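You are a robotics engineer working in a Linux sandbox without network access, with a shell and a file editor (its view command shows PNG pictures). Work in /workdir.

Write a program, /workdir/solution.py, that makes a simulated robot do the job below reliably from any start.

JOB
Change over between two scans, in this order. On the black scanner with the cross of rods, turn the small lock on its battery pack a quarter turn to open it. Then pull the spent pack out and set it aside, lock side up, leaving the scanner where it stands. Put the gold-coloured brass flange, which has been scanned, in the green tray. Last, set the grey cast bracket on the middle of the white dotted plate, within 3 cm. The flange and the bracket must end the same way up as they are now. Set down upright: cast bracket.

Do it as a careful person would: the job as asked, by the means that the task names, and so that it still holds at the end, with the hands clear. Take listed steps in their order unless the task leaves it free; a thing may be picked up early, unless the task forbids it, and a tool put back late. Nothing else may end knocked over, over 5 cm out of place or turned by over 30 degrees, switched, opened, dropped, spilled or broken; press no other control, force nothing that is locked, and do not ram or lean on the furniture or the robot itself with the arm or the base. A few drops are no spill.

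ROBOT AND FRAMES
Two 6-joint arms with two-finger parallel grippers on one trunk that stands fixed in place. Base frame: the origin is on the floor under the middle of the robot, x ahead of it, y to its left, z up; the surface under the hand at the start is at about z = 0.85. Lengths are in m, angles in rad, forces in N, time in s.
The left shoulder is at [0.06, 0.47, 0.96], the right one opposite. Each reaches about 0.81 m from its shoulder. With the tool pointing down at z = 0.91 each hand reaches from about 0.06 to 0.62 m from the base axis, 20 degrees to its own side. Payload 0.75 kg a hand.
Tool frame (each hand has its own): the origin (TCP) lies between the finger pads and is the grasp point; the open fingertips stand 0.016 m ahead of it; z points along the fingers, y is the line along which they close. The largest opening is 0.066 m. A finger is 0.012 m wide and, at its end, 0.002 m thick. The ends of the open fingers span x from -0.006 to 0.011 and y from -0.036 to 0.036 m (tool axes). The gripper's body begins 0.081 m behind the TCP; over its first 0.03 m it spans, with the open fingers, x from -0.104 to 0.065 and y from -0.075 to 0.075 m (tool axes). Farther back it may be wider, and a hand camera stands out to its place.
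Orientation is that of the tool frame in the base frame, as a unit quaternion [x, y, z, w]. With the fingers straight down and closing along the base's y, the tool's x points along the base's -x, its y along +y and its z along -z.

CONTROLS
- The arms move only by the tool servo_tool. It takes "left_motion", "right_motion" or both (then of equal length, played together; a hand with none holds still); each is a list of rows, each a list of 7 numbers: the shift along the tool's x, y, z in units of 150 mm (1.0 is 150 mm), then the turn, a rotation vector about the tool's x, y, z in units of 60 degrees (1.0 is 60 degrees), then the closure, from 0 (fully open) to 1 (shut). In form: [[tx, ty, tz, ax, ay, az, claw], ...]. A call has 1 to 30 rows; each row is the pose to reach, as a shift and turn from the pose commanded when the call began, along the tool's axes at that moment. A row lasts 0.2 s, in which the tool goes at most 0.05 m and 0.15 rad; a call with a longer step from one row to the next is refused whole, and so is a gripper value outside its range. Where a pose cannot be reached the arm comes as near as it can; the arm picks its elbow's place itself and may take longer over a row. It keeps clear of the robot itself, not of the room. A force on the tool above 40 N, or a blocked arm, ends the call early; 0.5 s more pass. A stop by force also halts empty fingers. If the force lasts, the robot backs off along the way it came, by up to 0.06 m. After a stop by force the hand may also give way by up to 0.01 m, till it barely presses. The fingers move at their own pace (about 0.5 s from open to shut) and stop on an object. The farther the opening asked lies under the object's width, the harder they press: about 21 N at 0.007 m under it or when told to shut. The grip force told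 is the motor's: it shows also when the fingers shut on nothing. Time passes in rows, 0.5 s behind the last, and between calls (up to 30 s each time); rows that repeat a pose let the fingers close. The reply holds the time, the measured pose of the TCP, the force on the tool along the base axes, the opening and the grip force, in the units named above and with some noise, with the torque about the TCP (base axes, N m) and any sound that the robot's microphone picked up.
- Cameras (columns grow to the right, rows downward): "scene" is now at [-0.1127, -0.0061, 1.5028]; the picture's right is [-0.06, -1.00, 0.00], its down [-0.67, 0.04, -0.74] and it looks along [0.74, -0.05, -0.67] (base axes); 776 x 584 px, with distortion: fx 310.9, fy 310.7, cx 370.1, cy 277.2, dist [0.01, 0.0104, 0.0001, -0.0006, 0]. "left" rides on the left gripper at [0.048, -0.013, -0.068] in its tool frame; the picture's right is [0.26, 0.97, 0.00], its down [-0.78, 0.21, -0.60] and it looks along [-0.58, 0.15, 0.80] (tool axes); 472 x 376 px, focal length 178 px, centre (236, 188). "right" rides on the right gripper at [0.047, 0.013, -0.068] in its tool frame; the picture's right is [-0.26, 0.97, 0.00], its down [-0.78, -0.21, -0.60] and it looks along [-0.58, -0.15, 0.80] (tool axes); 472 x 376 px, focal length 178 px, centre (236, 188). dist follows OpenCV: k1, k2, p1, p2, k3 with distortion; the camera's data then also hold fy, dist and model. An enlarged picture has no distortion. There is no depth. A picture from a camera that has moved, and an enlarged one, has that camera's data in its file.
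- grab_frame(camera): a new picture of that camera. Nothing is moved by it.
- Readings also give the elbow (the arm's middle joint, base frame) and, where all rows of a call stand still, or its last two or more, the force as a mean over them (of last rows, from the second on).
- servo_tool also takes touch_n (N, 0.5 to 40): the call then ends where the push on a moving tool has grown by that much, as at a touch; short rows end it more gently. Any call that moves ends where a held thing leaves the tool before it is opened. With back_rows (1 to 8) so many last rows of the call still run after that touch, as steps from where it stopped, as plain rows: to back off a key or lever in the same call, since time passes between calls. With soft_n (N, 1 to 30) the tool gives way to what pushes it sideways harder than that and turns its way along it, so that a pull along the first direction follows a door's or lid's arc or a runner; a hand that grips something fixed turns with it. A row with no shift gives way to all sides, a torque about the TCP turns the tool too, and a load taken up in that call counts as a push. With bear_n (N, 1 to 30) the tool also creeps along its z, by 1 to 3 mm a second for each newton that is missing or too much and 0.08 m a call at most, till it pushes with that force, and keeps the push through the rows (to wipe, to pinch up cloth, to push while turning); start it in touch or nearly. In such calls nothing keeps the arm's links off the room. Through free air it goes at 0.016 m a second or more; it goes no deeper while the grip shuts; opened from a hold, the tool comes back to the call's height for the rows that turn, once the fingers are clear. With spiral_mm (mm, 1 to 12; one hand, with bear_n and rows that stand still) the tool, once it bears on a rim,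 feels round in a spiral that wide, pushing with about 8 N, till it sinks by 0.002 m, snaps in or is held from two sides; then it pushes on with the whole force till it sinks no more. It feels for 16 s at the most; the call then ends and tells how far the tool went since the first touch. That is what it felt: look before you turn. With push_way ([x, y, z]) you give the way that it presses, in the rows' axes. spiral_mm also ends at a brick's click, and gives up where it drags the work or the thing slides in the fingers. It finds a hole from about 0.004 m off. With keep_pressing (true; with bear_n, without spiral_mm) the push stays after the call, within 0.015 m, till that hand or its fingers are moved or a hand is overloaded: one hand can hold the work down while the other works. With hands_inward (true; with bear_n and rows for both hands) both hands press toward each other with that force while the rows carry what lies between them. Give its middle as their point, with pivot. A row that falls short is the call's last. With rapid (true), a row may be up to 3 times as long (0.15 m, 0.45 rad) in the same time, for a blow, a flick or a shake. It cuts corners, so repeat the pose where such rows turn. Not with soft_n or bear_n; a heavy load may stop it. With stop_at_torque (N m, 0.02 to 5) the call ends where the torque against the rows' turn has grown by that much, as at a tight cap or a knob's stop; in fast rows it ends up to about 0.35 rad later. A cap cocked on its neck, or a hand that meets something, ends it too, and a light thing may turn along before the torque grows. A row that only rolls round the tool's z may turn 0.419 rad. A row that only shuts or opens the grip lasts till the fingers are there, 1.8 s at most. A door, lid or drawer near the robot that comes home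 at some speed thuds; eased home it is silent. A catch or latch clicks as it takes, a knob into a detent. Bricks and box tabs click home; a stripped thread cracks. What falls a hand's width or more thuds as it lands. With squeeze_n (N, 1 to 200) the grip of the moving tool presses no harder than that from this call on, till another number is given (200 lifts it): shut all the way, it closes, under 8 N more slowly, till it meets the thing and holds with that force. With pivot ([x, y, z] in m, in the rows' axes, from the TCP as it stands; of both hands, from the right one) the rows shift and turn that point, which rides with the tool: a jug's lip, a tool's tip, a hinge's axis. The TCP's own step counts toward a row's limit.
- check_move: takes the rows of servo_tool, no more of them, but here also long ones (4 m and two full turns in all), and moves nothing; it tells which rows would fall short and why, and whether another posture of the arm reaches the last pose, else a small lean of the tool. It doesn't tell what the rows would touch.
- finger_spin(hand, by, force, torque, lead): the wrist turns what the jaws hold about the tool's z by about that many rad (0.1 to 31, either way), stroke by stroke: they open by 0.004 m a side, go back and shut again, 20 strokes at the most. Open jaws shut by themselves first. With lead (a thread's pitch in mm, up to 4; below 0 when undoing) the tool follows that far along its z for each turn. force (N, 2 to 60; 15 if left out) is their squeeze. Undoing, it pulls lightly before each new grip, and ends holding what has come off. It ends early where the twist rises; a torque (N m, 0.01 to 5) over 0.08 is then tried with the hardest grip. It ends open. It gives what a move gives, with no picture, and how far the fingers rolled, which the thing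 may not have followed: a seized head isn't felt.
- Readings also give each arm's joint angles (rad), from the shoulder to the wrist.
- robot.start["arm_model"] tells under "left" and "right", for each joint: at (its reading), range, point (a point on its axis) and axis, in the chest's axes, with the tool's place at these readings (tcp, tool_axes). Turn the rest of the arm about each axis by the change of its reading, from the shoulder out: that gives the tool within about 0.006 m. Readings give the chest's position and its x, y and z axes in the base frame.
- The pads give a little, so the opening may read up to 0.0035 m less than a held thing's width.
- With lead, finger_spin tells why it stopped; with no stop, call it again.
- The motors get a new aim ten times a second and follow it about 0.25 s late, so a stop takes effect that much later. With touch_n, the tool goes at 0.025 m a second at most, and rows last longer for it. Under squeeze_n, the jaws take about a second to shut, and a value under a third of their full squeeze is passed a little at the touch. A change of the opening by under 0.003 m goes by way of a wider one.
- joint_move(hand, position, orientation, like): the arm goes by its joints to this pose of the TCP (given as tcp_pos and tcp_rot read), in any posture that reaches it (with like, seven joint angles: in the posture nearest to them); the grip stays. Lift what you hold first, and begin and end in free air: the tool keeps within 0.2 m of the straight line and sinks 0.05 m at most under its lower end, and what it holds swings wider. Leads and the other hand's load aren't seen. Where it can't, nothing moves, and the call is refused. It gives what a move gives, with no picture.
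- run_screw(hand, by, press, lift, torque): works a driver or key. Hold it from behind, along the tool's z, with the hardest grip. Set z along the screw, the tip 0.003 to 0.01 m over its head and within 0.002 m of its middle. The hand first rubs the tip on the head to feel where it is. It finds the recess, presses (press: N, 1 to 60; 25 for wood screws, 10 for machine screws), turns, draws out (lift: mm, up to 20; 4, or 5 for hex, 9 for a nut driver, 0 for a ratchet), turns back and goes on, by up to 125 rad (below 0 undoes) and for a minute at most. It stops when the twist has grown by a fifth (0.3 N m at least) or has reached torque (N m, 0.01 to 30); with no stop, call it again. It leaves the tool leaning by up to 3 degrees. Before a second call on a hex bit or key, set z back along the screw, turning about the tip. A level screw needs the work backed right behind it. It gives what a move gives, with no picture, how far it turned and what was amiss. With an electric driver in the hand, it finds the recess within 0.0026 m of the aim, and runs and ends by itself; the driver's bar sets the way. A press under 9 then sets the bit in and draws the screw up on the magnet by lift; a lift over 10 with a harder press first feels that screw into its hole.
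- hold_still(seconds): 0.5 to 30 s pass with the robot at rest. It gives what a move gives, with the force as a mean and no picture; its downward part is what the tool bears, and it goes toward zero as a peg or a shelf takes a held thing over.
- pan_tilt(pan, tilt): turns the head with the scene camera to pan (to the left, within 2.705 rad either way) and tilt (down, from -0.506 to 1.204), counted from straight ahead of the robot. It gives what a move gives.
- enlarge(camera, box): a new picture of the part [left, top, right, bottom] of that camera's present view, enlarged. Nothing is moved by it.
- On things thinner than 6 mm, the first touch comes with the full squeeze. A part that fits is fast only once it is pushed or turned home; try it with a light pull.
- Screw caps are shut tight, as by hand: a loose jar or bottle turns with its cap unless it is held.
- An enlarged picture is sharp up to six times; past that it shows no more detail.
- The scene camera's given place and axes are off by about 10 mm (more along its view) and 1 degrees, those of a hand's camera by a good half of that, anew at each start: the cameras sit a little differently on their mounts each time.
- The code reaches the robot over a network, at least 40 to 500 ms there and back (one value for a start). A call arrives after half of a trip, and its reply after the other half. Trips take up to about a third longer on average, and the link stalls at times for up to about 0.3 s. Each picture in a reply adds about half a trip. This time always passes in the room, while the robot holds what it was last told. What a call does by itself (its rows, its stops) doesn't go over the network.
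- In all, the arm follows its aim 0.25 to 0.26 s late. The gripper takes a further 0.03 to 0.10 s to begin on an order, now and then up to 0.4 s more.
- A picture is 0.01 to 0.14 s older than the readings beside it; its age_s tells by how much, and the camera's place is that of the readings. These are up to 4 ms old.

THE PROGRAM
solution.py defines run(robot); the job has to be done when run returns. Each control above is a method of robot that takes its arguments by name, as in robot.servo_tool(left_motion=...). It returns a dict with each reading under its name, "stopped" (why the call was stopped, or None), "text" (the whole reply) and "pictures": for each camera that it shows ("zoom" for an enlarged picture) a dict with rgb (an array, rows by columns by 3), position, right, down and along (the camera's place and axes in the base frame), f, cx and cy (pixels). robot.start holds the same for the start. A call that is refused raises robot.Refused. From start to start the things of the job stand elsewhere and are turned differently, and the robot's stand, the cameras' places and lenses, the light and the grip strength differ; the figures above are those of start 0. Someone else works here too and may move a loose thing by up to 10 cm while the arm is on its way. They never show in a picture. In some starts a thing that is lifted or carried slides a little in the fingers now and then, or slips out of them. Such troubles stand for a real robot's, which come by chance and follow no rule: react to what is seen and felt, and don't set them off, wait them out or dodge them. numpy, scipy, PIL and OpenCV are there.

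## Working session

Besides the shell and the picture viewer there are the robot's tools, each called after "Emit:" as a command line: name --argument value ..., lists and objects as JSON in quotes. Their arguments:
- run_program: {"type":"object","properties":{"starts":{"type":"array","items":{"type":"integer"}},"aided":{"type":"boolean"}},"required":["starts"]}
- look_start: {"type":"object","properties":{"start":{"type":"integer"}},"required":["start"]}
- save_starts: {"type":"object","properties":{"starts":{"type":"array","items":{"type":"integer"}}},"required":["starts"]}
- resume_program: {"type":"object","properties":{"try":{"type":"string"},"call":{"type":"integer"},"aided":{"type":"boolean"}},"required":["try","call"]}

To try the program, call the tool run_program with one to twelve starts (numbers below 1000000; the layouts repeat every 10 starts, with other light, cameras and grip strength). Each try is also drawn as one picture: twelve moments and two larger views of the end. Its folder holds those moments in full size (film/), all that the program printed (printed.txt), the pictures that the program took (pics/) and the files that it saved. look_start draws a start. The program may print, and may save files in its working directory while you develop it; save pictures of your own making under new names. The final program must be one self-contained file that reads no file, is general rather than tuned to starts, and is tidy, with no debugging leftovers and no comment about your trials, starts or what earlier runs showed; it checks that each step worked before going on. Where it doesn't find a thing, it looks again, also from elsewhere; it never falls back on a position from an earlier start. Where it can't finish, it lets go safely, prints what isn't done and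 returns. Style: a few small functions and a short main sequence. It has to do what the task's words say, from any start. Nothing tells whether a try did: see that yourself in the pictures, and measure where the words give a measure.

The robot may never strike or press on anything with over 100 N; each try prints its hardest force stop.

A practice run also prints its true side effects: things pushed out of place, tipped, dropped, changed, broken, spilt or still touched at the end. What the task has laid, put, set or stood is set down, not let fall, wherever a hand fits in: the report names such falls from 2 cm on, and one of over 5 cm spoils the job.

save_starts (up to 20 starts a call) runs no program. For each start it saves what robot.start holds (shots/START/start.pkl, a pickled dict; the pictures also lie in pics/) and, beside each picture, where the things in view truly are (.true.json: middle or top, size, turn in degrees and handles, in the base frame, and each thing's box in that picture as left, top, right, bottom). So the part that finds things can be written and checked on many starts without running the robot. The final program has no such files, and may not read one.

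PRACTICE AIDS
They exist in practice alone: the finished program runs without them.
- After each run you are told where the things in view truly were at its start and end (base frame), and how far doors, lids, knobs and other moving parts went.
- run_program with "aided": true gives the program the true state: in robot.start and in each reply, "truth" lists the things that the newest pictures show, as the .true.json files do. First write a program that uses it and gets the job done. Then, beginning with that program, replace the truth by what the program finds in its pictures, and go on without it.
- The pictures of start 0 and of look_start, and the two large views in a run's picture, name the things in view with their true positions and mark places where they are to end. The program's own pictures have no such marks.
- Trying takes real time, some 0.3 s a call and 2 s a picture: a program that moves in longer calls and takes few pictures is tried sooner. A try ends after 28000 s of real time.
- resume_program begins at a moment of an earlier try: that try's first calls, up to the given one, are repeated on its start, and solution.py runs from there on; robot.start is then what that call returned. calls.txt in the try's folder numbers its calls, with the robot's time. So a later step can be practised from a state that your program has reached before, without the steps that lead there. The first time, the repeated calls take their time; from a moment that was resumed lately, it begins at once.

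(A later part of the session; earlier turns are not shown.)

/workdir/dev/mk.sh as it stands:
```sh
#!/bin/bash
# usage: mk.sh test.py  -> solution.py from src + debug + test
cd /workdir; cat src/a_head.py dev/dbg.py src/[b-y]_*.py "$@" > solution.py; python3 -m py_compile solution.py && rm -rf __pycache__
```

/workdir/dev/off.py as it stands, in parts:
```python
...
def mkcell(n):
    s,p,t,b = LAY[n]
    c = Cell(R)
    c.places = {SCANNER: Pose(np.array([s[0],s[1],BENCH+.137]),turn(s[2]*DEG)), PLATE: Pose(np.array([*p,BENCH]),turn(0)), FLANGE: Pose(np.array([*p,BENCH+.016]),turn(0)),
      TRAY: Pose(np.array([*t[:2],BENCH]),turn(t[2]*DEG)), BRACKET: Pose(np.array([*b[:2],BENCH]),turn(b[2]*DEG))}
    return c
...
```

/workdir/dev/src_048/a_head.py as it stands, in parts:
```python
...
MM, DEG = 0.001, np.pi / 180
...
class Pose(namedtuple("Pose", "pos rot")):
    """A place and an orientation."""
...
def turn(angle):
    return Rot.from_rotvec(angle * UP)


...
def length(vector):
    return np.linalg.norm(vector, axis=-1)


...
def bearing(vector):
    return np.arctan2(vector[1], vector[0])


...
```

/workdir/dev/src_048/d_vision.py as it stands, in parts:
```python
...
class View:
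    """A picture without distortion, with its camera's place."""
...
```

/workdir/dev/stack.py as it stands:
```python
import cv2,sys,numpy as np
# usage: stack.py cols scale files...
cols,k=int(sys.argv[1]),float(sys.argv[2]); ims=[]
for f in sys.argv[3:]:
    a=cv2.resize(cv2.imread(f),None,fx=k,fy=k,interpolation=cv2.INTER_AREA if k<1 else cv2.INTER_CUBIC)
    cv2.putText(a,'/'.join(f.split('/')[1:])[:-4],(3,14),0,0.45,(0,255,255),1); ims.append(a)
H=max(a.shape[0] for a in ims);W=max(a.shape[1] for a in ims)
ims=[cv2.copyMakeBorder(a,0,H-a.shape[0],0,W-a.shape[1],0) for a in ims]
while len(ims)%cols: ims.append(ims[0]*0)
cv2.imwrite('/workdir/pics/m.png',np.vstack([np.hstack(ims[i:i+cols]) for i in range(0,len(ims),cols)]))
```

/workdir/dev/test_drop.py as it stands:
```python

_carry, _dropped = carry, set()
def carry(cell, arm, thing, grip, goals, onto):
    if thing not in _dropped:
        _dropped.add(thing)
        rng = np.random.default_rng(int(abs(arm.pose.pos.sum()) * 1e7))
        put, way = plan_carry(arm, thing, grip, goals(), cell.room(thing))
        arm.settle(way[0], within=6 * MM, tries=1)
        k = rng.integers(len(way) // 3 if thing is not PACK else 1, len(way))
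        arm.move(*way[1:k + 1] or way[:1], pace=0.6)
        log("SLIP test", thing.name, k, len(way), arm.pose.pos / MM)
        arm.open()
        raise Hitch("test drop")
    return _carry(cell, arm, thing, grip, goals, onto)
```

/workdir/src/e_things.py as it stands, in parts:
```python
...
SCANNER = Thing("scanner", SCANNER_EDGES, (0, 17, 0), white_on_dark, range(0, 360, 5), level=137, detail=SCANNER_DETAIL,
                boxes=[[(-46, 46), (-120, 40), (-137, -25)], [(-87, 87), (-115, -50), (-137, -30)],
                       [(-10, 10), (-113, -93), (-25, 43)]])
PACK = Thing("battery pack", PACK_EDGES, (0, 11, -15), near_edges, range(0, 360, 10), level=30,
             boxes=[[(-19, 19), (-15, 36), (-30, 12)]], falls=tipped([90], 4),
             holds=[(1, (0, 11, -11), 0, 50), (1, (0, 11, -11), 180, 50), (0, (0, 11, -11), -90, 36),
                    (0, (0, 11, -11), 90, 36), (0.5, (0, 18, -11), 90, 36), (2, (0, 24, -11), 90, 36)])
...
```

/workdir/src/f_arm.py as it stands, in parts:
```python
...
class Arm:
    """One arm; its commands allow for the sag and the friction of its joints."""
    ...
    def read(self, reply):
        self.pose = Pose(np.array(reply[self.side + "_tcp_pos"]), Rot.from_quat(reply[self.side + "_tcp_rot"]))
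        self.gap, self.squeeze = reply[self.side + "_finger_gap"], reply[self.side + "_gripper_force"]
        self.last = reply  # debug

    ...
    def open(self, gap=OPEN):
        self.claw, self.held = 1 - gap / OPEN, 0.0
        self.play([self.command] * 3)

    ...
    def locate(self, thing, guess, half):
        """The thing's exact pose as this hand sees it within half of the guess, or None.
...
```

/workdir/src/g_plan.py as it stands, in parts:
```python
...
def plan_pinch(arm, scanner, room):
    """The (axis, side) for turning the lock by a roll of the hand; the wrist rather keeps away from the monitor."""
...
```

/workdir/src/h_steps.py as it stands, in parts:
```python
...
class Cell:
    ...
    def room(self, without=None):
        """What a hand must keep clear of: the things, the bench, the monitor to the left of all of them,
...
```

```bash
cd /workdir && cat > dev/t5.py <<'E'
exec(open('dev/off.py').read())
for n in range(10):
    c=mkcell(n); plan_pinch(c.left,c.places[SCANNER],c.room())
E
python3 dev/t5.py > /tmp/p1.txt; mkdir -p /tmp/old && cp -r dev/src_048 /tmp/old/src 2>/dev/null; ln -sfn /workdir/dev /tmp/old/dev; ln -sfn /workdir/shots /tmp/old/shots; (cd /tmp/old && python3 dev/t5.py > /tmp/p0.txt); diff /tmp/p0.txt /tmp/p1.txt && cat /tmp/p1.txt
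(timeout 300 python3 dev/mc.py 2 .43 .34 0 > /tmp/a.txt &  timeout 300 python3 dev/mc.py 5 .49 .39 1 > /tmp/b.txt; wait); cat /tmp/a.txt /tmp/b.txt; grep -n "mount left" runs/053_start332/log.txt; ls runs/053_start332/pics | grep png | tr '\n' ' ' | cut -c600-1300
```

```text
plan pinch 15.8 [32.0, -17.1, -1] [1.8, 8.3, 4.3]
plan pinch 0.9 [16.0, -0.2, -1] [35.2, 44.1, 30.0]
plan pinch 1.2 [20.0, -2.9, 1] [44.9, 45.6, 54.8]
plan pinch 0.7 [14.0, -3.4, 1] [49.9, 48.9, 52.3]
plan pinch 1.6 [22.0, -14.5, 1] [43.6, 42.1, 46.1]
plan pinch 2.8 [32.0, -15.8, 1] [35.6, 43.9, 39.0]
plan pinch 2.8 [32.0, -0.8, 1] [35.7, 37.7, 49.1]
plan pinch 7.4 [46.0, -10.5, 1] [22.7, 30.4, 31.8]
plan pinch 0.6 [12.0, -5.2, 1] [49.5, 50.6, 53.0]
plan pinch 1.8 [24.0, -7.6, 1] [42.0, 43.2, 54.1]
0 0 lay (90, 24, 26, 495) UP (54, 25, 16, 498) 14s
45 1 lay (72, 19, 21, 454) UP (48, 21, 18, 483) 19s
90 2 lay (84, 5, 28, 490) UP (54, 25, 17, 483) 13s
135 3 lay (108, 14, 20, 486) UP (48, 21, 21, 490) 28s
180 0 lay (90, 27, 26, 495) UP (54, 25, 16, 498) 17s
225 1 lay (108, 14, 20, 507) UP (48, 21, 18, 483) 17s
270 2 lay (84, 5, 28, 490) UP (54, 25, 17, 483) 15s
315 3 UP (54, 15, 17, 523) 13s
0 1 lay (78, 15, 27, 533) UP (36, 23, 26, 530) 13s
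45 2 lay (102, 29, 32, 534) UP (48, 17, 27, 533) 12s
90 3 lay (108, 27, 42, 517) UP (30, 13, 26, 524) 21s
135 0 lay (102, 29, 32, 534) UP (48, 17, 27, 519) 15s
180 1 lay (72, 15, 33, 527) UP (36, 23, 26, 530) 13s
225 2 UP (42, 2, 18, 482) 6s
270 3 UP (36, 23, 23, 512) 10s
315 0 UP (54, 8, 17, 559) 8s
3:mount left [-5.1  2.4 14.7] [-0.3  0.1  0.2]
ng 110_zoom.png 112_zoom.png 113_zoom.png 115_zoom.png 117_zoom.png 118_zoom.png 119_zoom.png 120_zoom.png 121_zoom.png 122_zoom.png 123_zoom.png 124_zoom.png 125_zoom.png 126_zoom.png 127_zoom.png 131_zoom.png 132_left.png 133_zoom.png 137_left.png 138_zoom.png 141_zoom.png 146_zoom.png 147_left.png 148_zoom.png 153_left.png 154_zoom.png 157_zoom.png 164_zoom.png 165_left.png 166_zoom.png 171_left.png 172_zoom.png 175_zoom.png 179_zoom.png 180_left.png 181_zoom.png 189_left.png 190_zoom.png 205_left.png 206_zoom.png 209_zoom.png 210_zoom.png 212_zoom.png 213_right.png 214_zoom.png 217_right.png 218_zoom.png 226_zoom.png 227_zoom.png 228_zoom.png 229_zoom.png 230_zoom.png 237_right.png 238_zo
```

```bash
cd /workdir && cat > dev/v5.py <<'E'
exec(open('dev/off.py').read())
import json
from PIL import Image
mount=Pose(np.array([-5.1,2.4,14.7])*MM,Rot.from_rotvec(np.array([-.3,.1,.2])*DEG))
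def load(f):
    d=json.load(open(f.replace('.png','.json'))); d['rgb']=np.array(Image.open(f).convert('RGB')); return View(d,mount)
P='runs/053_start332/pics/'
arm=Arm(R,'left'); arm.mount=mount
ax=np.array([34.9,45.4,0]); ax/=length(ax)
for face in (1,3):
  for w,z in (('132_left','133_zoom'),('147_left','148_zoom')):
    arm.picture=lambda:load(P+w+'.png'); arm.closer=lambda *a:load(P+z+'.png')
    rot=turn(bearing(ax))*Rot.from_euler('y',90*DEG)*turn(face*90*DEG)
    guess=Pose(np.array([.412,.331,.876])-rot.apply(PACK.anchor),rot); t=time.time()
    print(face,guess.pos/MM); p=arm.locate(PACK,guess,0.055); print('   %.1fs'%(time.time()-t))
    if p:
        w2,z2={'132_left':('137_left','138_zoom'),'147_left':('153_left','154_zoom')}[w]
        arm.picture=lambda:load(P+w2+'.png'); arm.closer=lambda *a:load(P+z2+'.png'); arm.locate(PACK,p,0.008)
E
python3 dev/v5.py
```

```text
1 [421.1 342.9 865. ]
  hand battery pack 0.6 [420.1 340.5 866.2] 142.4 lean [ 45.4 -34.9   0. ] off [-1.1 -2.4  1.2]
   2.8s
  hand battery pack 0.6 [421.8 342.3 866.9] 142.1 lean [ 45.2 -35.1   0. ] off [1.7 1.8 0.7]
1 [421.1 342.9 865. ]
  hand battery pack 0.6 [419.8 340.9 866. ] 141.9 lean [ 45.1 -35.3   0. ] off [-1.3 -2.   1. ]
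   2.5s
  hand battery pack 0.6 [421.9 342.5 867. ] 143.0 lean [ 45.8 -34.4   0. ] off [2.  1.6 0.9]
3 [421.1 342.9 887. ]
  hand battery pack 0.6 [420.1 340.5 866.2] 142.4 lean [ 45.4 -34.9   0. ] off [ -1.1  -2.4 -20.8]
   2.2s
  hand battery pack 0.6 [421.8 342.3 866.9] 142.1 lean [ 45.2 -35.1   0. ] off [1.7 1.8 0.7]
3 [421.1 342.9 887. ]
  hand battery pack 0.6 [419.8 340.9 866. ] 141.9 lean [ 45.1 -35.3   0. ] off [ -1.3  -2.  -21. ]
   1.9s
  hand battery pack 0.6 [421.9 342.5 867. ] 143.0 lean [ 45.8 -34.4   0. ] off [2.  1.6 0.9]
```

```bash
cd /workdir && cp -r src dev/src_054 && dev/mk.sh dev/test_drop.py
```

```text
(no output)
```

Emit:
run_program --starts '[350,351,352,353,354,355,357,358]'

```text
start 350: the program ran to its end; ended at 405 s after 169 calls; force stops 0; side effects: flange spare was dropped, not set down; brass flange was let fall 6 cm into its place; picture: runs/054_start350/film.png
truly, at the start (base frame, m): scanner battery lock middle [0.692, 0.276, 0.992], turned to 0.0 degrees (shut 0.0, open 90.0); laser scanner middle [0.652, 0.279, 0.939], turned -94.0 degrees; brass flange middle [0.54, -0.09, 0.886], turned 0.0 degrees; pass tray top [0.395, 0.114, 0.854], turned 167.0 degrees; cast bracket middle [0.376, -0.219, 0.882], turned 174.0 degrees; calibration plate middle [0.54, -0.09, 0.858], turned 0.0 degrees; parts tray middle [0.395, 0.114, 0.872], turned 167.0 degrees; battery pack middle [0.703, 0.275, 0.971], turned -94.0 degrees
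truly, at the end (base frame, m): scanner battery lock middle [0.624, 0.421, 0.885], turned to 89.8 degrees (shut 0.0, open 90.0); laser scanner middle [0.654, 0.28, 0.939], turned -97.0 degrees; brass flange middle [0.459, 0.069, 0.892], turned 6.0 degrees; pass tray top [0.4, 0.112, 0.854], turned 168.0 degrees; cast bracket middle [0.376, -0.219, 0.882], turned 174.0 degrees; calibration plate middle [0.54, -0.09, 0.858], turned 0.0 degrees; parts tray middle [0.4, 0.112, 0.872], turned 168.0 degrees
truly, parts that move: scanner battery lock turns from 0 (shut) to 90 (open) degrees: 0 at the start, 0 to 90 on the way, 89.8 at the end; scan button slides from 0 (shut) to 3 (open) mm: -0 at the start, -0 to -0 on the way, -0 at the end; mode dial turns from -55 (shut) to 55 (open) degrees: -55 at the start, -55 to -55 on the way, -55 at the end; clear button slides from 0 (shut) to 3 (open) mm: -0 at the start, -0 to -0 on the way, -0 at the end; print button slides from 0 (shut) to 3 (open) mm: -0 at the start, -0 to -0 on the way, -0 at the end; light button slides from 0 (shut) to 3 (open) mm: -0 at the start, -0 to -0 on the way, -0 at the end
Stopped: the flange is out of reach. Not done: putting the flange in the tray, setting the bracket on the plate.

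start 351: the program ran to its end; ended at 654 s after 298 calls; force stops 1, the hardest at 40 N; side effects: none; picture: runs/054_start351/film.png
truly, at the start (base frame, m): scanner battery lock middle [0.604, 0.372, 0.992], turned to 0.0 degrees (shut 0.0, open 90.0); laser scanner middle [0.6, 0.332, 0.939], turned -6.0 degrees; brass flange middle [0.54, -0.09, 0.886], turned 0.0 degrees; pass tray top [0.383, 0.128, 0.854], turned 9.0 degrees; cast bracket middle [0.33, -0.141, 0.882], turned -63.0 degrees; calibration plate middle [0.54, -0.09, 0.858], turned 0.0 degrees; upright monitor middle [0.54, 0.661, 1.185], turned 0.0 degrees; scan button middle [0.622, -0.6, 0.904], slid to -0.0 (shut 0.0, open 0.003); clear button middle [0.622, -0.645, 0.904], slid to -0.0 (shut 0.0, open 0.003)
truly, at the end (base frame, m): scanner battery lock middle [0.502, 0.434, 0.885], turned to 89.8 degrees (shut 0.0, open 90.0); laser scanner middle [0.601, 0.332, 0.939], turned -3.0 degrees; brass flange middle [0.385, 0.128, 0.874], turned 8.0 degrees; pass tray top [0.383, 0.128, 0.854], turned 9.0 degrees; cast bracket middle [0.546, -0.088, 0.898], turned 39.0 degrees; calibration plate middle [0.54, -0.09, 0.858], turned 0.0 degrees; parts tray middle [0.383, 0.128, 0.872], turned 9.0 degrees
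truly, parts that move: scanner battery lock turns from 0 (shut) to 90 (open) degrees: 0 at the start, 0 to 90 on the way, 89.8 at the end; scan button slides from 0 (shut) to 3 (open) mm: -0 at the start, -0 to -0 on the way, -0 at the end; clear button slides from 0 (shut) to 3 (open) mm: -0 at the start, -0 to -0 on the way, -0 at the end; print button slides from 0 (shut) to 3 (open) mm: -0 at the start, -0 to -0 on the way, -0 at the end; mode dial turns from -55 (shut) to 55 (open) degrees: -55 at the start, -55 to -55 on the way, -55 at the end; light button slides from 0 (shut) to 3 (open) mm: -0 at the start, -0 to -0 on the way, -0 at the end; cell top drawer slides from 0 (shut) to 400 (open) mm: 0 at the start, 0 to 0 on the way, 0 at the end
The change-over is done.

start 352: the program ran to its end; ended at 505 s after 244 calls; force stops 0; side effects: none; picture: runs/054_start352/film.png
truly, at the start (base frame, m): scanner battery lock middle [0.614, 0.343, 0.992], turned to 0.0 degrees (shut 0.0, open 90.0); laser scanner middle [0.653, 0.334, 0.939], turned 78.0 degrees; brass flange middle [0.54, -0.19, 0.886], turned 0.0 degrees; pass tray top [0.418, 0.056, 0.854], turned 5.0 degrees; cast bracket middle [0.365, -0.224, 0.882], turned 61.0 degrees; calibration plate middle [0.54, -0.19, 0.858], turned 0.0 degrees; upright monitor middle [0.54, 0.561, 1.185], turned 0.0 degrees; parts tray middle [0.418, 0.056, 0.872], turned 5.0 degrees
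truly, at the end (base frame, m): scanner battery lock middle [0.504, 0.286, 0.885], turned to 89.2 degrees (shut 0.0, open 90.0); laser scanner middle [0.651, 0.335, 0.939], turned 79.0 degrees; brass flange middle [0.391, 0.061, 0.874], turned 4.0 degrees; pass tray top [0.418, 0.056, 0.854], turned 5.0 degrees; cast bracket middle [0.545, -0.189, 0.898], turned 33.0 degrees; calibration plate middle [0.54, -0.19, 0.858], turned 0.0 degrees; upright monitor middle [0.54, 0.561, 1.185], turned 0.0 degrees
truly, parts that move: scanner battery lock turns from 0 (shut) to 90 (open) degrees: 0 at the start, 0 to 90 on the way, 89.2 at the end; scan button slides from 0 (shut) to 3 (open) mm: -0 at the start, -0 to -0 on the way, -0 at the end; clear button slides from 0 (shut) to 3 (open) mm: -0 at the start, -0 to -0 on the way, -0 at the end; cell top drawer slides from 0 (shut) to 400 (open) mm: 0 at the start, 0 to 0 on the way, 0 at the end
The change-over is done.

start 353: the program ran to its end; ended at 352 s after 215 calls; force stops 0; side effects: flange spare tipped; flange spare was dropped, not set down; brass flange was let fall 6 cm into its place; picture: runs/054_start353/film.png
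truly, at the start (base frame, m): scanner battery lock middle [0.586, 0.345, 0.992], turned to 0.0 degrees (shut 0.0, open 90.0); laser scanner middle [0.616, 0.32, 0.939], turned 49.0 degrees; brass flange middle [0.54, -0.09, 0.886], turned 0.0 degrees; pass tray top [0.503, 0.097, 0.854], turned -177.0 degrees; cast bracket middle [0.374, -0.142, 0.882], turned -66.0 degrees; calibration plate middle [0.54, -0.09, 0.858], turned 0.0 degrees; parts tray middle [0.503, 0.097, 0.872], turned -177.0 degrees; battery pack middle [0.578, 0.353, 0.971], turned 49.0 degrees
truly, at the end (base frame, m): scanner battery lock middle [0.483, 0.272, 0.885], turned to 90.0 degrees (shut 0.0, open 90.0); laser scanner middle [0.617, 0.321, 0.939], turned 53.0 degrees; brass flange middle [0.484, 0.093, 0.874], turned 12.0 degrees; cast bracket middle [0.374, -0.142, 0.882], turned -66.0 degrees; calibration plate middle [0.54, -0.09, 0.858], turned 0.0 degrees; battery pack middle [0.472, 0.273, 0.865], turned 83.0 degrees
truly, parts that move: scanner battery lock turns from 0 (shut) to 90 (open) degrees: 0 at the start, 0 to 90 on the way, 90 at the end; scan button slides from 0 (shut) to 3 (open) mm: -0 at the start, -0 to -0 on the way, -0 at the end; clear button slides from 0 (shut) to 3 (open) mm: -0 at the start, -0 to -0 on the way, -0 at the end; print button slides from 0 (shut) to 3 (open) mm: -0 at the start, -0 to -0 on the way, -0 at the end; mode dial turns from -55 (shut) to 55 (open) degrees: -55 at the start, -55 to -55 on the way, -55 at the end; light button slides from 0 (shut) to 3 (open) mm: -0 at the start, -0 to -0 on the way, -0 at the end
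Stopped: the hand camera doesn't find the flange. Not done: putting the flange in the tray, setting the bracket on the plate.

start 354: the program ran to its end; ended at 275 s after 167 calls; force stops 0; side effects: flange spare tipped; flange spare was dropped, not set down; brass flange was let fall 6 cm into its place; picture: runs/054_start354/film.png
truly, at the start (base frame, m): scanner battery lock middle [0.589, 0.229, 0.992], turned to 0.0 degrees (shut 0.0, open 90.0); laser scanner middle [0.611, 0.196, 0.939], turned 33.0 degrees; brass flange middle [0.54, -0.19, 0.886], turned 0.0 degrees; pass tray top [0.366, -0.058, 0.854], turned -97.0 degrees; cast bracket middle [0.356, -0.239, 0.882], turned -91.0 degrees; calibration plate middle [0.54, -0.19, 0.858], turned 0.0 degrees; parts tray middle [0.366, -0.058, 0.872], turned -97.0 degrees; upright monitor middle [0.54, 0.561, 1.185], turned 0.0 degrees
truly, at the end (base frame, m): scanner battery lock middle [0.485, 0.173, 0.885], turned to 89.6 degrees (shut 0.0, open 90.0); laser scanner middle [0.612, 0.199, 0.939], turned 37.0 degrees; brass flange middle [0.333, -0.067, 0.881], turned 72.0 degrees; pass tray top [0.367, -0.057, 0.854], turned -97.0 degrees; cast bracket middle [0.356, -0.239, 0.882], turned -91.0 degrees; calibration plate middle [0.54, -0.19, 0.858], turned 0.0 degrees; upright monitor middle [0.54, 0.561, 1.185], turned 0.0 degrees
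truly, parts that move: scanner battery lock turns from 0 (shut) to 90 (open) degrees: 0 at the start, 0 to 89.6 on the way, 89.6 at the end; scan button slides from 0 (shut) to 3 (open) mm: -0 at the start, -0 to -0 on the way, -0 at the end; clear button slides from 0 (shut) to 3 (open) mm: -0 at the start, -0 to -0 on the way, -0 at the end
Stopped: the flange is not to be seen on the bench. Not done: putting the flange in the tray, setting the bracket on the plate.

start 355: the program ran to its end; ended at 524 s after 260 calls; force stops 0; side effects: tray pass was pushed out of place; picture: runs/054_start355/film.png
truly, at the start (base frame, m): scanner battery lock middle [0.617, 0.201, 0.992], turned to 0.0 degrees (shut 0.0, open 90.0); laser scanner middle [0.656, 0.209, 0.939], turned 102.0 degrees; brass flange middle [0.54, -0.19, 0.886], turned 0.0 degrees; pass tray top [0.375, 0.005, 0.854], turned -107.0 degrees; cast bracket middle [0.333, -0.206, 0.882], turned 116.0 degrees; calibration plate middle [0.54, -0.19, 0.858], turned 0.0 degrees; upright monitor middle [0.54, 0.561, 1.185], turned 0.0 degrees; parts tray middle [0.375, 0.005, 0.872], turned -107.0 degrees
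truly, at the end (base frame, m): scanner battery lock middle [0.529, 0.118, 0.885], turned to 90.0 degrees (shut 0.0, open 90.0); laser scanner middle [0.656, 0.207, 0.939], turned 104.0 degrees; brass flange middle [0.301, 0.001, 0.874], turned -43.0 degrees; pass tray top [0.327, 0.034, 0.854], turned -124.0 degrees; cast bracket middle [0.542, -0.184, 0.898], turned 30.0 degrees; calibration plate middle [0.54, -0.19, 0.858], turned 0.0 degrees; upright monitor middle [0.54, 0.561, 1.185], turned 0.0 degrees
truly, parts that move: scanner battery lock turns from 0 (shut) to 90 (open) degrees: 0 at the start, 0 to 90 on the way, 90 at the end; scan button slides from 0 (shut) to 3 (open) mm: -0 at the start, -0 to -0 on the way, -0 at the end; clear button slides from 0 (shut) to 3 (open) mm: -0 at the start, -0 to -0 on the way, -0 at the end
The change-over is done.

start 357: the program ran to its end; ended at 531 s after 248 calls; force stops 0; side effects: none; picture: runs/054_start357/film.png
truly, at the start (base frame, m): scanner battery lock middle [0.712, 0.226, 0.992], turned to 0.0 degrees (shut 0.0, open 90.0); laser scanner middle [0.752, 0.229, 0.939], turned 95.0 degrees; brass flange middle [0.54, -0.29, 0.886], turned 0.0 degrees; pass tray top [0.525, -0.045, 0.854], turned -34.0 degrees; cast bracket middle [0.339, -0.253, 0.882], turned 84.0 degrees; calibration plate middle [0.54, -0.29, 0.858], turned 0.0 degrees; upright monitor middle [0.54, 0.461, 1.185], turned 0.0 degrees; parts tray middle [0.525, -0.045, 0.872], turned -34.0 degrees
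truly, at the end (base frame, m): scanner battery lock middle [0.564, 0.272, 0.885], turned to 89.2 degrees (shut 0.0, open 90.0); laser scanner middle [0.752, 0.226, 0.939], turned 98.0 degrees; brass flange middle [0.517, -0.049, 0.874], turned -2.0 degrees; pass tray top [0.525, -0.045, 0.854], turned -34.0 degrees; cast bracket middle [0.538, -0.28, 0.898], turned 19.0 degrees; calibration plate middle [0.54, -0.29, 0.858], turned 0.0 degrees; upright monitor middle [0.54, 0.461, 1.185], turned 0.0 degrees
truly, parts that move: scanner battery lock turns from 0 (shut) to 90 (open) degrees: 0 at the start, 0 to 89.2 on the way, 89.2 at the end
The change-over is done.

start 358: the program ran to its end; ended at 371 s after 111 calls; force stops 0; side effects: none; picture: runs/054_start358/film.png
truly, at the start (base frame, m): scanner battery lock middle [0.576, 0.33, 0.992], turned to 0.0 degrees (shut 0.0, open 90.0); laser scanner middle [0.603, 0.3, 0.939], turned 43.0 degrees; brass flange middle [0.54, -0.19, 0.886], turned 0.0 degrees; pass tray top [0.564, 0.017, 0.854], turned -116.0 degrees; cast bracket middle [0.33, -0.32, 0.882], turned 12.0 degrees; calibration plate middle [0.54, -0.19, 0.858], turned 0.0 degrees; upright monitor middle [0.54, 0.564, 1.185], turned -3.0 degrees; parts tray middle [0.564, 0.017, 0.872], turned -116.0 degrees
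truly, at the end (base frame, m): scanner battery lock middle [0.399, 0.337, 0.885], turned to 90.0 degrees (shut 0.0, open 90.0); laser scanner middle [0.603, 0.304, 0.939], turned 47.0 degrees; brass flange middle [0.54, -0.19, 0.886], turned 0.0 degrees; pass tray top [0.564, 0.017, 0.854], turned -116.0 degrees; cast bracket middle [0.33, -0.32, 0.882], turned 12.0 degrees; calibration plate middle [0.54, -0.19, 0.858], turned 0.0 degrees; battery pack middle [0.388, 0.341, 0.865], turned 71.0 degrees
truly, parts that move: scanner battery lock turns from 0 (shut) to 90 (open) degrees: 0 at the start, 0 to 90 on the way, 90 at the end; scan button slides from 0 (shut) to 3 (open) mm: -0 at the start, -0 to -0 on the way, -0 at the end; clear button slides from 0 (shut) to 3 (open) mm: -0 at the start, -0 to -0 on the way, -0 at the end
Stopped: the battery pack is not to be seen on the bench. Not done: setting the pack aside, putting the flange in the tray, setting the bracket on the plate.
```

```bash
cd /workdir; for n in 350 353 354 355; do echo "#### $n"; grep -v "^    ->" runs/054_start$n/log.txt | sed -n '/SLIP test flange/,/===== setting the br\|Traceback/p' | grep -v "settle\|lowered" | cut -c1-165 | head -32; done; echo "#### 358"; grep -v "^    ->" runs/054_start358/log.txt | sed -n '/SLIP test/,/Traceback/p' | grep -v "settle\|lowered" | cut -c1-165 | head -32
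```

```text
#### 350
SLIP test flange 6 8 [460.   61.1 968.2]
SLIPPED or held up test drop
  head tray 0.48 [413.8 112.3 840.5] 168.82 tilt 0.73
  head tray 0.61 [414.  109.2 839.6] 168.53 tilt 0.51
  head flange 0.21 [541.2 -92.3 866.8] 60.37 tilt 1.75
  head flange 0.7 [482.6  65.7 868. ] 179.43 tilt 135.14
  head flange 0.7 [482.9  66.  867.5] 127.55 tilt 134.95
  head flange 0.71 [483.1  66.  867.3] 102.05 tilt 134.99
plan grip flange inf None
Traceback (most recent call last):
#### 353
SLIP test flange 5 8 [482.6  32.5 967.7]
SLIPPED or held up test drop
  head tray 0.39 [512.3  95.6 846.6] 4.56 tilt 0.43
  head tray 0.73 [513.5  80.5 846.6] 5.26 tilt 0.42
  head flange 0.21 [544.9 -90.7 863.4] 1.65 tilt 2.58
  head flange 0.49 [502.5  94.3 872.6] 88.76 tilt 85.17
  head flange 0.49 [487.2  92.2 889. ] 110.36 tilt 98.79
  head flange 0.44 [488.5  92.  886.7] 121.38 tilt 101.1
  head flange 0.6 [492.3  90.7 889.6] 101.54 tilt 91.06
  head flange 0.49 [504.3  92.9 872.2] 9.93 tilt 84.88
  head flange 0.44 [493.3  91.2 884.1] 109.49 tilt 98.4
plan grip flange 17.4 ['left', 50.51, -81.2, 9.5, 24.85, 461.57]
  head flange 0.58 [491.4  90.6 890.5] 101.37 tilt 90.95
  head flange 0.47 [494.6  91.2 880.5] 12.1 tilt 0.84
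  hand flange 0.31 [455.9  73.5 881. ] 89.03 lean [  1.3 -57.3   0. ] off [-38.4 -18.2  -9. ]
  head flange 0.59 [491.2  90.5 890.7] 101.32 tilt 90.93
  head flange 0.48 [494.5  91.1 880.6] 12.09 tilt 0.81
plan grip flange 17.41 ['left', 50.76, -81.1, 9.5, 25.71, 460.16]
  head flange 0.59 [491.1  90.5 890.9] 101.26 tilt 90.9
  head flange 0.48 [494.5  91.1 880.6] 12.1 tilt 0.82
  hand flange 0.33 [465.8  39.9 910. ] 98.11 lean [ 10.7 -56.3   0. ] off [-28.1 -51.7  19.7]
  head flange 0.6 [491.1  90.5 890.8] 101.32 tilt 90.91
  head flange 0.48 [494.7  91.2 880.5] 12.1 tilt 0.85
plan grip flange 17.41 ['left', 50.84, -81.07, 9.5, 25.76, 459.81]
  head flange 0.59 [491.   90.5 890.9] 101.29 tilt 90.9
  head flange 0.48 [494.7  91.2 880.4] 12.11 tilt 0.85
  hand flange 0.34 [453.4  88.3 890.2] 101.27 lean [ 12.2 -56.    0. ] off [-40.5  -3.3   0.2]
  head flange 0.59 [491.   90.5 890.9] 101.25 tilt 90.86
  head flange 0.49 [494.7  91.2 880.4] 12.11 tilt 0.86
plan grip flange 17.43 ['left', 51.31, -81.0, 9.5, 25.46, 458.59]
  head flange 0.58 [491.   90.5 890.9] 101.26 tilt 90.88
  head flange 0.48 [494.7  91.2 880.4] 12.11 tilt 0.85
#### 354
SLIP test flange 6 9 [413.5 -91.  957.6]
SLIPPED or held up test drop
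  head tray 0.66 [373.9 -54.2 845.9] 83.1 tilt 1.15
  head flange 0.19 [ 540.7 -186.4  862. ] 60.54 tilt 6.7
  head flange 0.43 [334.7 -55.2 879. ] 106.0 tilt 128.19
  head flange 0.47 [325.9 -54.1 890.1] 67.58 tilt 127.48
  head flange 0.44 [337.5 -55.6 875.3] 85.79 tilt 128.22
  head flange 0.43 [339.2 -56.9 874.9] 86.53 tilt 128.45
  head flange 0.47 [328.7 -56.1 888.2] 77.56 tilt 127.6
  head flange 0.45 [329.8 -56.2 887. ] 48.42 tilt 127.24
  head flange 0.39 [328.3 -50.5 884.4] 126.58 tilt 139.31
  head flange 0.45 [325.  -52.8 889.9] 66.97 tilt 127.08
  head flange 0.4 [328.  -50.2 885.4] 99.69 tilt 140.17
Traceback (most recent call last):
#### 355
SLIP test flange 4 9 [ 458.3 -107.1  952.7]
SLIPPED or held up test drop
  head tray 0.15 [378.9  -1.3 851.2] 74.76 tilt 0.11
  head tray 0.57 [319.2  35.9 855.9] 57.55 tilt 0.64
  head tray 0.42 [304.2  45.  857.1] 57.36 tilt 0.82
  head tray 0.36 [331.1  -6.1 850.4] 147.32 tilt 0.91
  head flange 0.19 [ 536.7 -186.6  869.2] 60.79 tilt 3.1
  head flange 0.58 [379.1 -89.3 857.4] 18.22 tilt 0.71
  head flange 0.58 [379.4 -89.4 857. ] 18.19 tilt 0.74
  head flange 0.58 [378.9 -89.2 857.5] 18.48 tilt 0.75
plan grip flange 11.82 ['right', 15.0, 118.22, 40.0, 21.63, 496.73]
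  head flange 0.56 [379.  -89.3 857.3] 18.18 tilt 0.73
  hand flange 0.65 [388.9 -90.9 849. ] 18.77 lean [ 0.5  1.1 -0. ] off [ 8.3  0.6 -8.4]
  head mount [ 0.4 -0.6  0.4]
plan grip flange 2.3 ['right', 18.0, 118.76, 40.0, 18.38, 496.79]
  hand flange 0.64 [387.6 -91.1 848.8] 18.9 lean [ 0.3  1.1 -0. ] off [-0.6 -0.5  0.1]
   gripped t 380.6 pos [386.1 -91.4 886.3] F [5.6, 3.1, 8.3] gap 39.4 21.6
   lifted t 382.5 pos [383.9 -94.9 891.7] F [0.1, -0.8, -15.6] gap 39.1 22.1
carry flange 2.71 [299.2  -1.8 854. ] rise 60.0 clear 31.66
  carried [-0.5 -0.9  8.2]
  head tray 0.5 [320.   36.8 855.7] 57.26 tilt 0.37
   opened t 400.7 pos [300.6   4.6 892.9] F [0.2, 2.7, 4.8] gap 65.5 0.0
  hand flange 0.61 [302.2   3.3 855.2] -42.14 lean [ 0.4  1.3 -0. ] off [1.3 5.6 1.1]
  head tray 0.56 [320.1  37.6 855.9] 57.33 tilt 0.45
===== setting the bracket on the plate 332.3 412.4
#### 358
SLIP test battery pack 4 7 [ 491.7  306.5 1007.3]
SLIPPED or held up test drop
  head battery pack 0.23 [575.4 329.7 984.8] 44.5 tilt 2.43
  head battery pack 0.37 [593.5 249.2 883.1] -91.35 tilt 12.31
  head battery pack 0.33 [590.  259.6 883.8] -102.22 tilt 7.12
  head battery pack 0.31 [681.  322.6 885.6] -59.58 tilt 13.91
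  head battery pack 0.43 [725.6 326.5 874.4] -55.34 tilt 79.49
  head battery pack 0.43 [729.4 327.1 853.5] 125.31 tilt 78.64
  head battery pack 0.4 [ 568.2 -174.3  861.3] 88.46 tilt 96.94
  head battery pack 0.42 [ 569.2 -165.1  881.5] -90.88 tilt 96.89
  head battery pack 0.43 [ 567.8 -168.   858.9] 89.09 tilt 96.6
  head battery pack 0.47 [679.6 283.1 853.9] 110.53 tilt 91.28
  head battery pack 0.41 [728.2 317.8 876.9] -56.81 tilt 79.57
  head battery pack 0.41 [732.2 316.4 856.6] 122.43 tilt 80.31
  head battery pack 0.36 [ 571.6 -178.8  862.4] 89.5 tilt 94.82
Traceback (most recent call last):
```

```bash
cd /workdir && python3 dev/stack.py 3 0.6 $(for n in 350 353 354; do ls runs/054_start$n/*head_flange.jpg | tail -1; done) $(ls runs/054_start353/*hand_flange.jpg | tail -1) $(ls runs/054_start358/*head_battery*.jpg | tail -1) $(ls runs/054_start358/pics/*zoom.png | tail -5 | head -1)
```

```text
(no output)
```

View /workdir/pics/m.png

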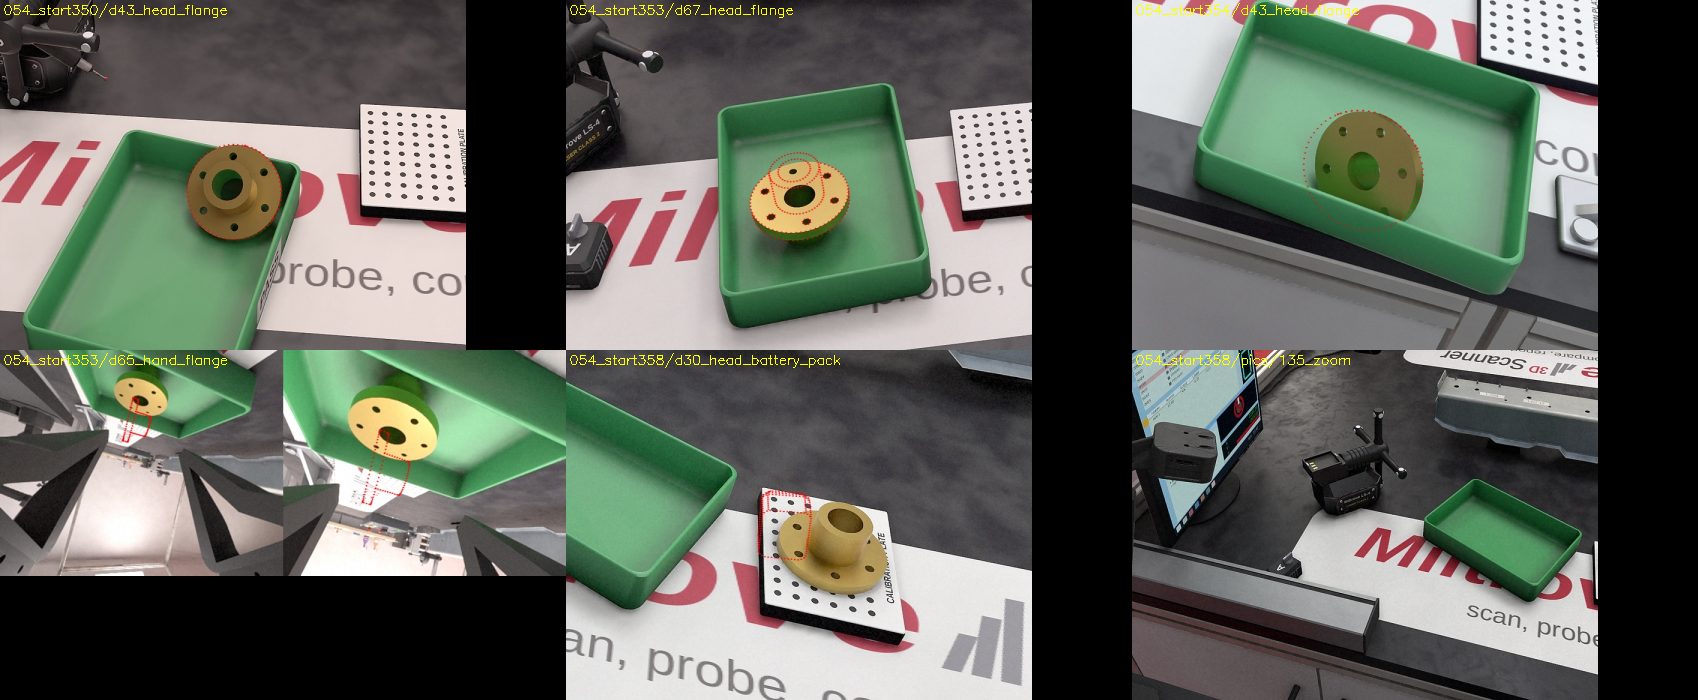

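```bash
cd /workdir; ls; wc -l src/*; ls dev; ls -d runs/* 2>/dev/null | tail -5
```

```text
dev
pics
runs
shots
solution.py
src
start0
   95 src/a_head.py
   60 src/b_shape.py
   56 src/c_models.py
  125 src/d_vision.py
  123 src/e_things.py
  211 src/f_arm.py
  166 src/g_plan.py
  307 src/h_steps.py
 1143 total
ba1.pkl
ba1.py
ba2.py
brk.py
calib.py
dbg.py
ed.py
f1.py
f2.py
fallen.py
false.py
final.py
final_048.py
fing.py
fing2.py
fing3.py
flg.py
fr.py
fr2.py
geo.py
grid.py
gripfit.py
l.sh
lib0.py
mc.py
mc2.py
mf.py
mk.sh
mont.py
off.py
packeval.py
packfit.py
packhead.py
packposes.pkl
packposes2.pkl
packviews.py
peek.py
rough.py
s.py
sb.py
scale.py
scn.py
src_016
src_032
src_034
src_036
src_046
src_048
src_054
stack.py
t1.py
t2.py
t3.py
t4.py
t5.py
t6.py
t7.py
t8.py
test_drop.py
test_f.py
test_fl.py
test_g.py
test_lift.py
test_look.py
test_move.py
test_rec.py
test_seat.py
tray.py
v1.py
v2.py
v3.py
v4.py
v5.py
runs/054_start353
runs/054_start354
runs/054_start355
runs/054_start357
runs/054_start358
```

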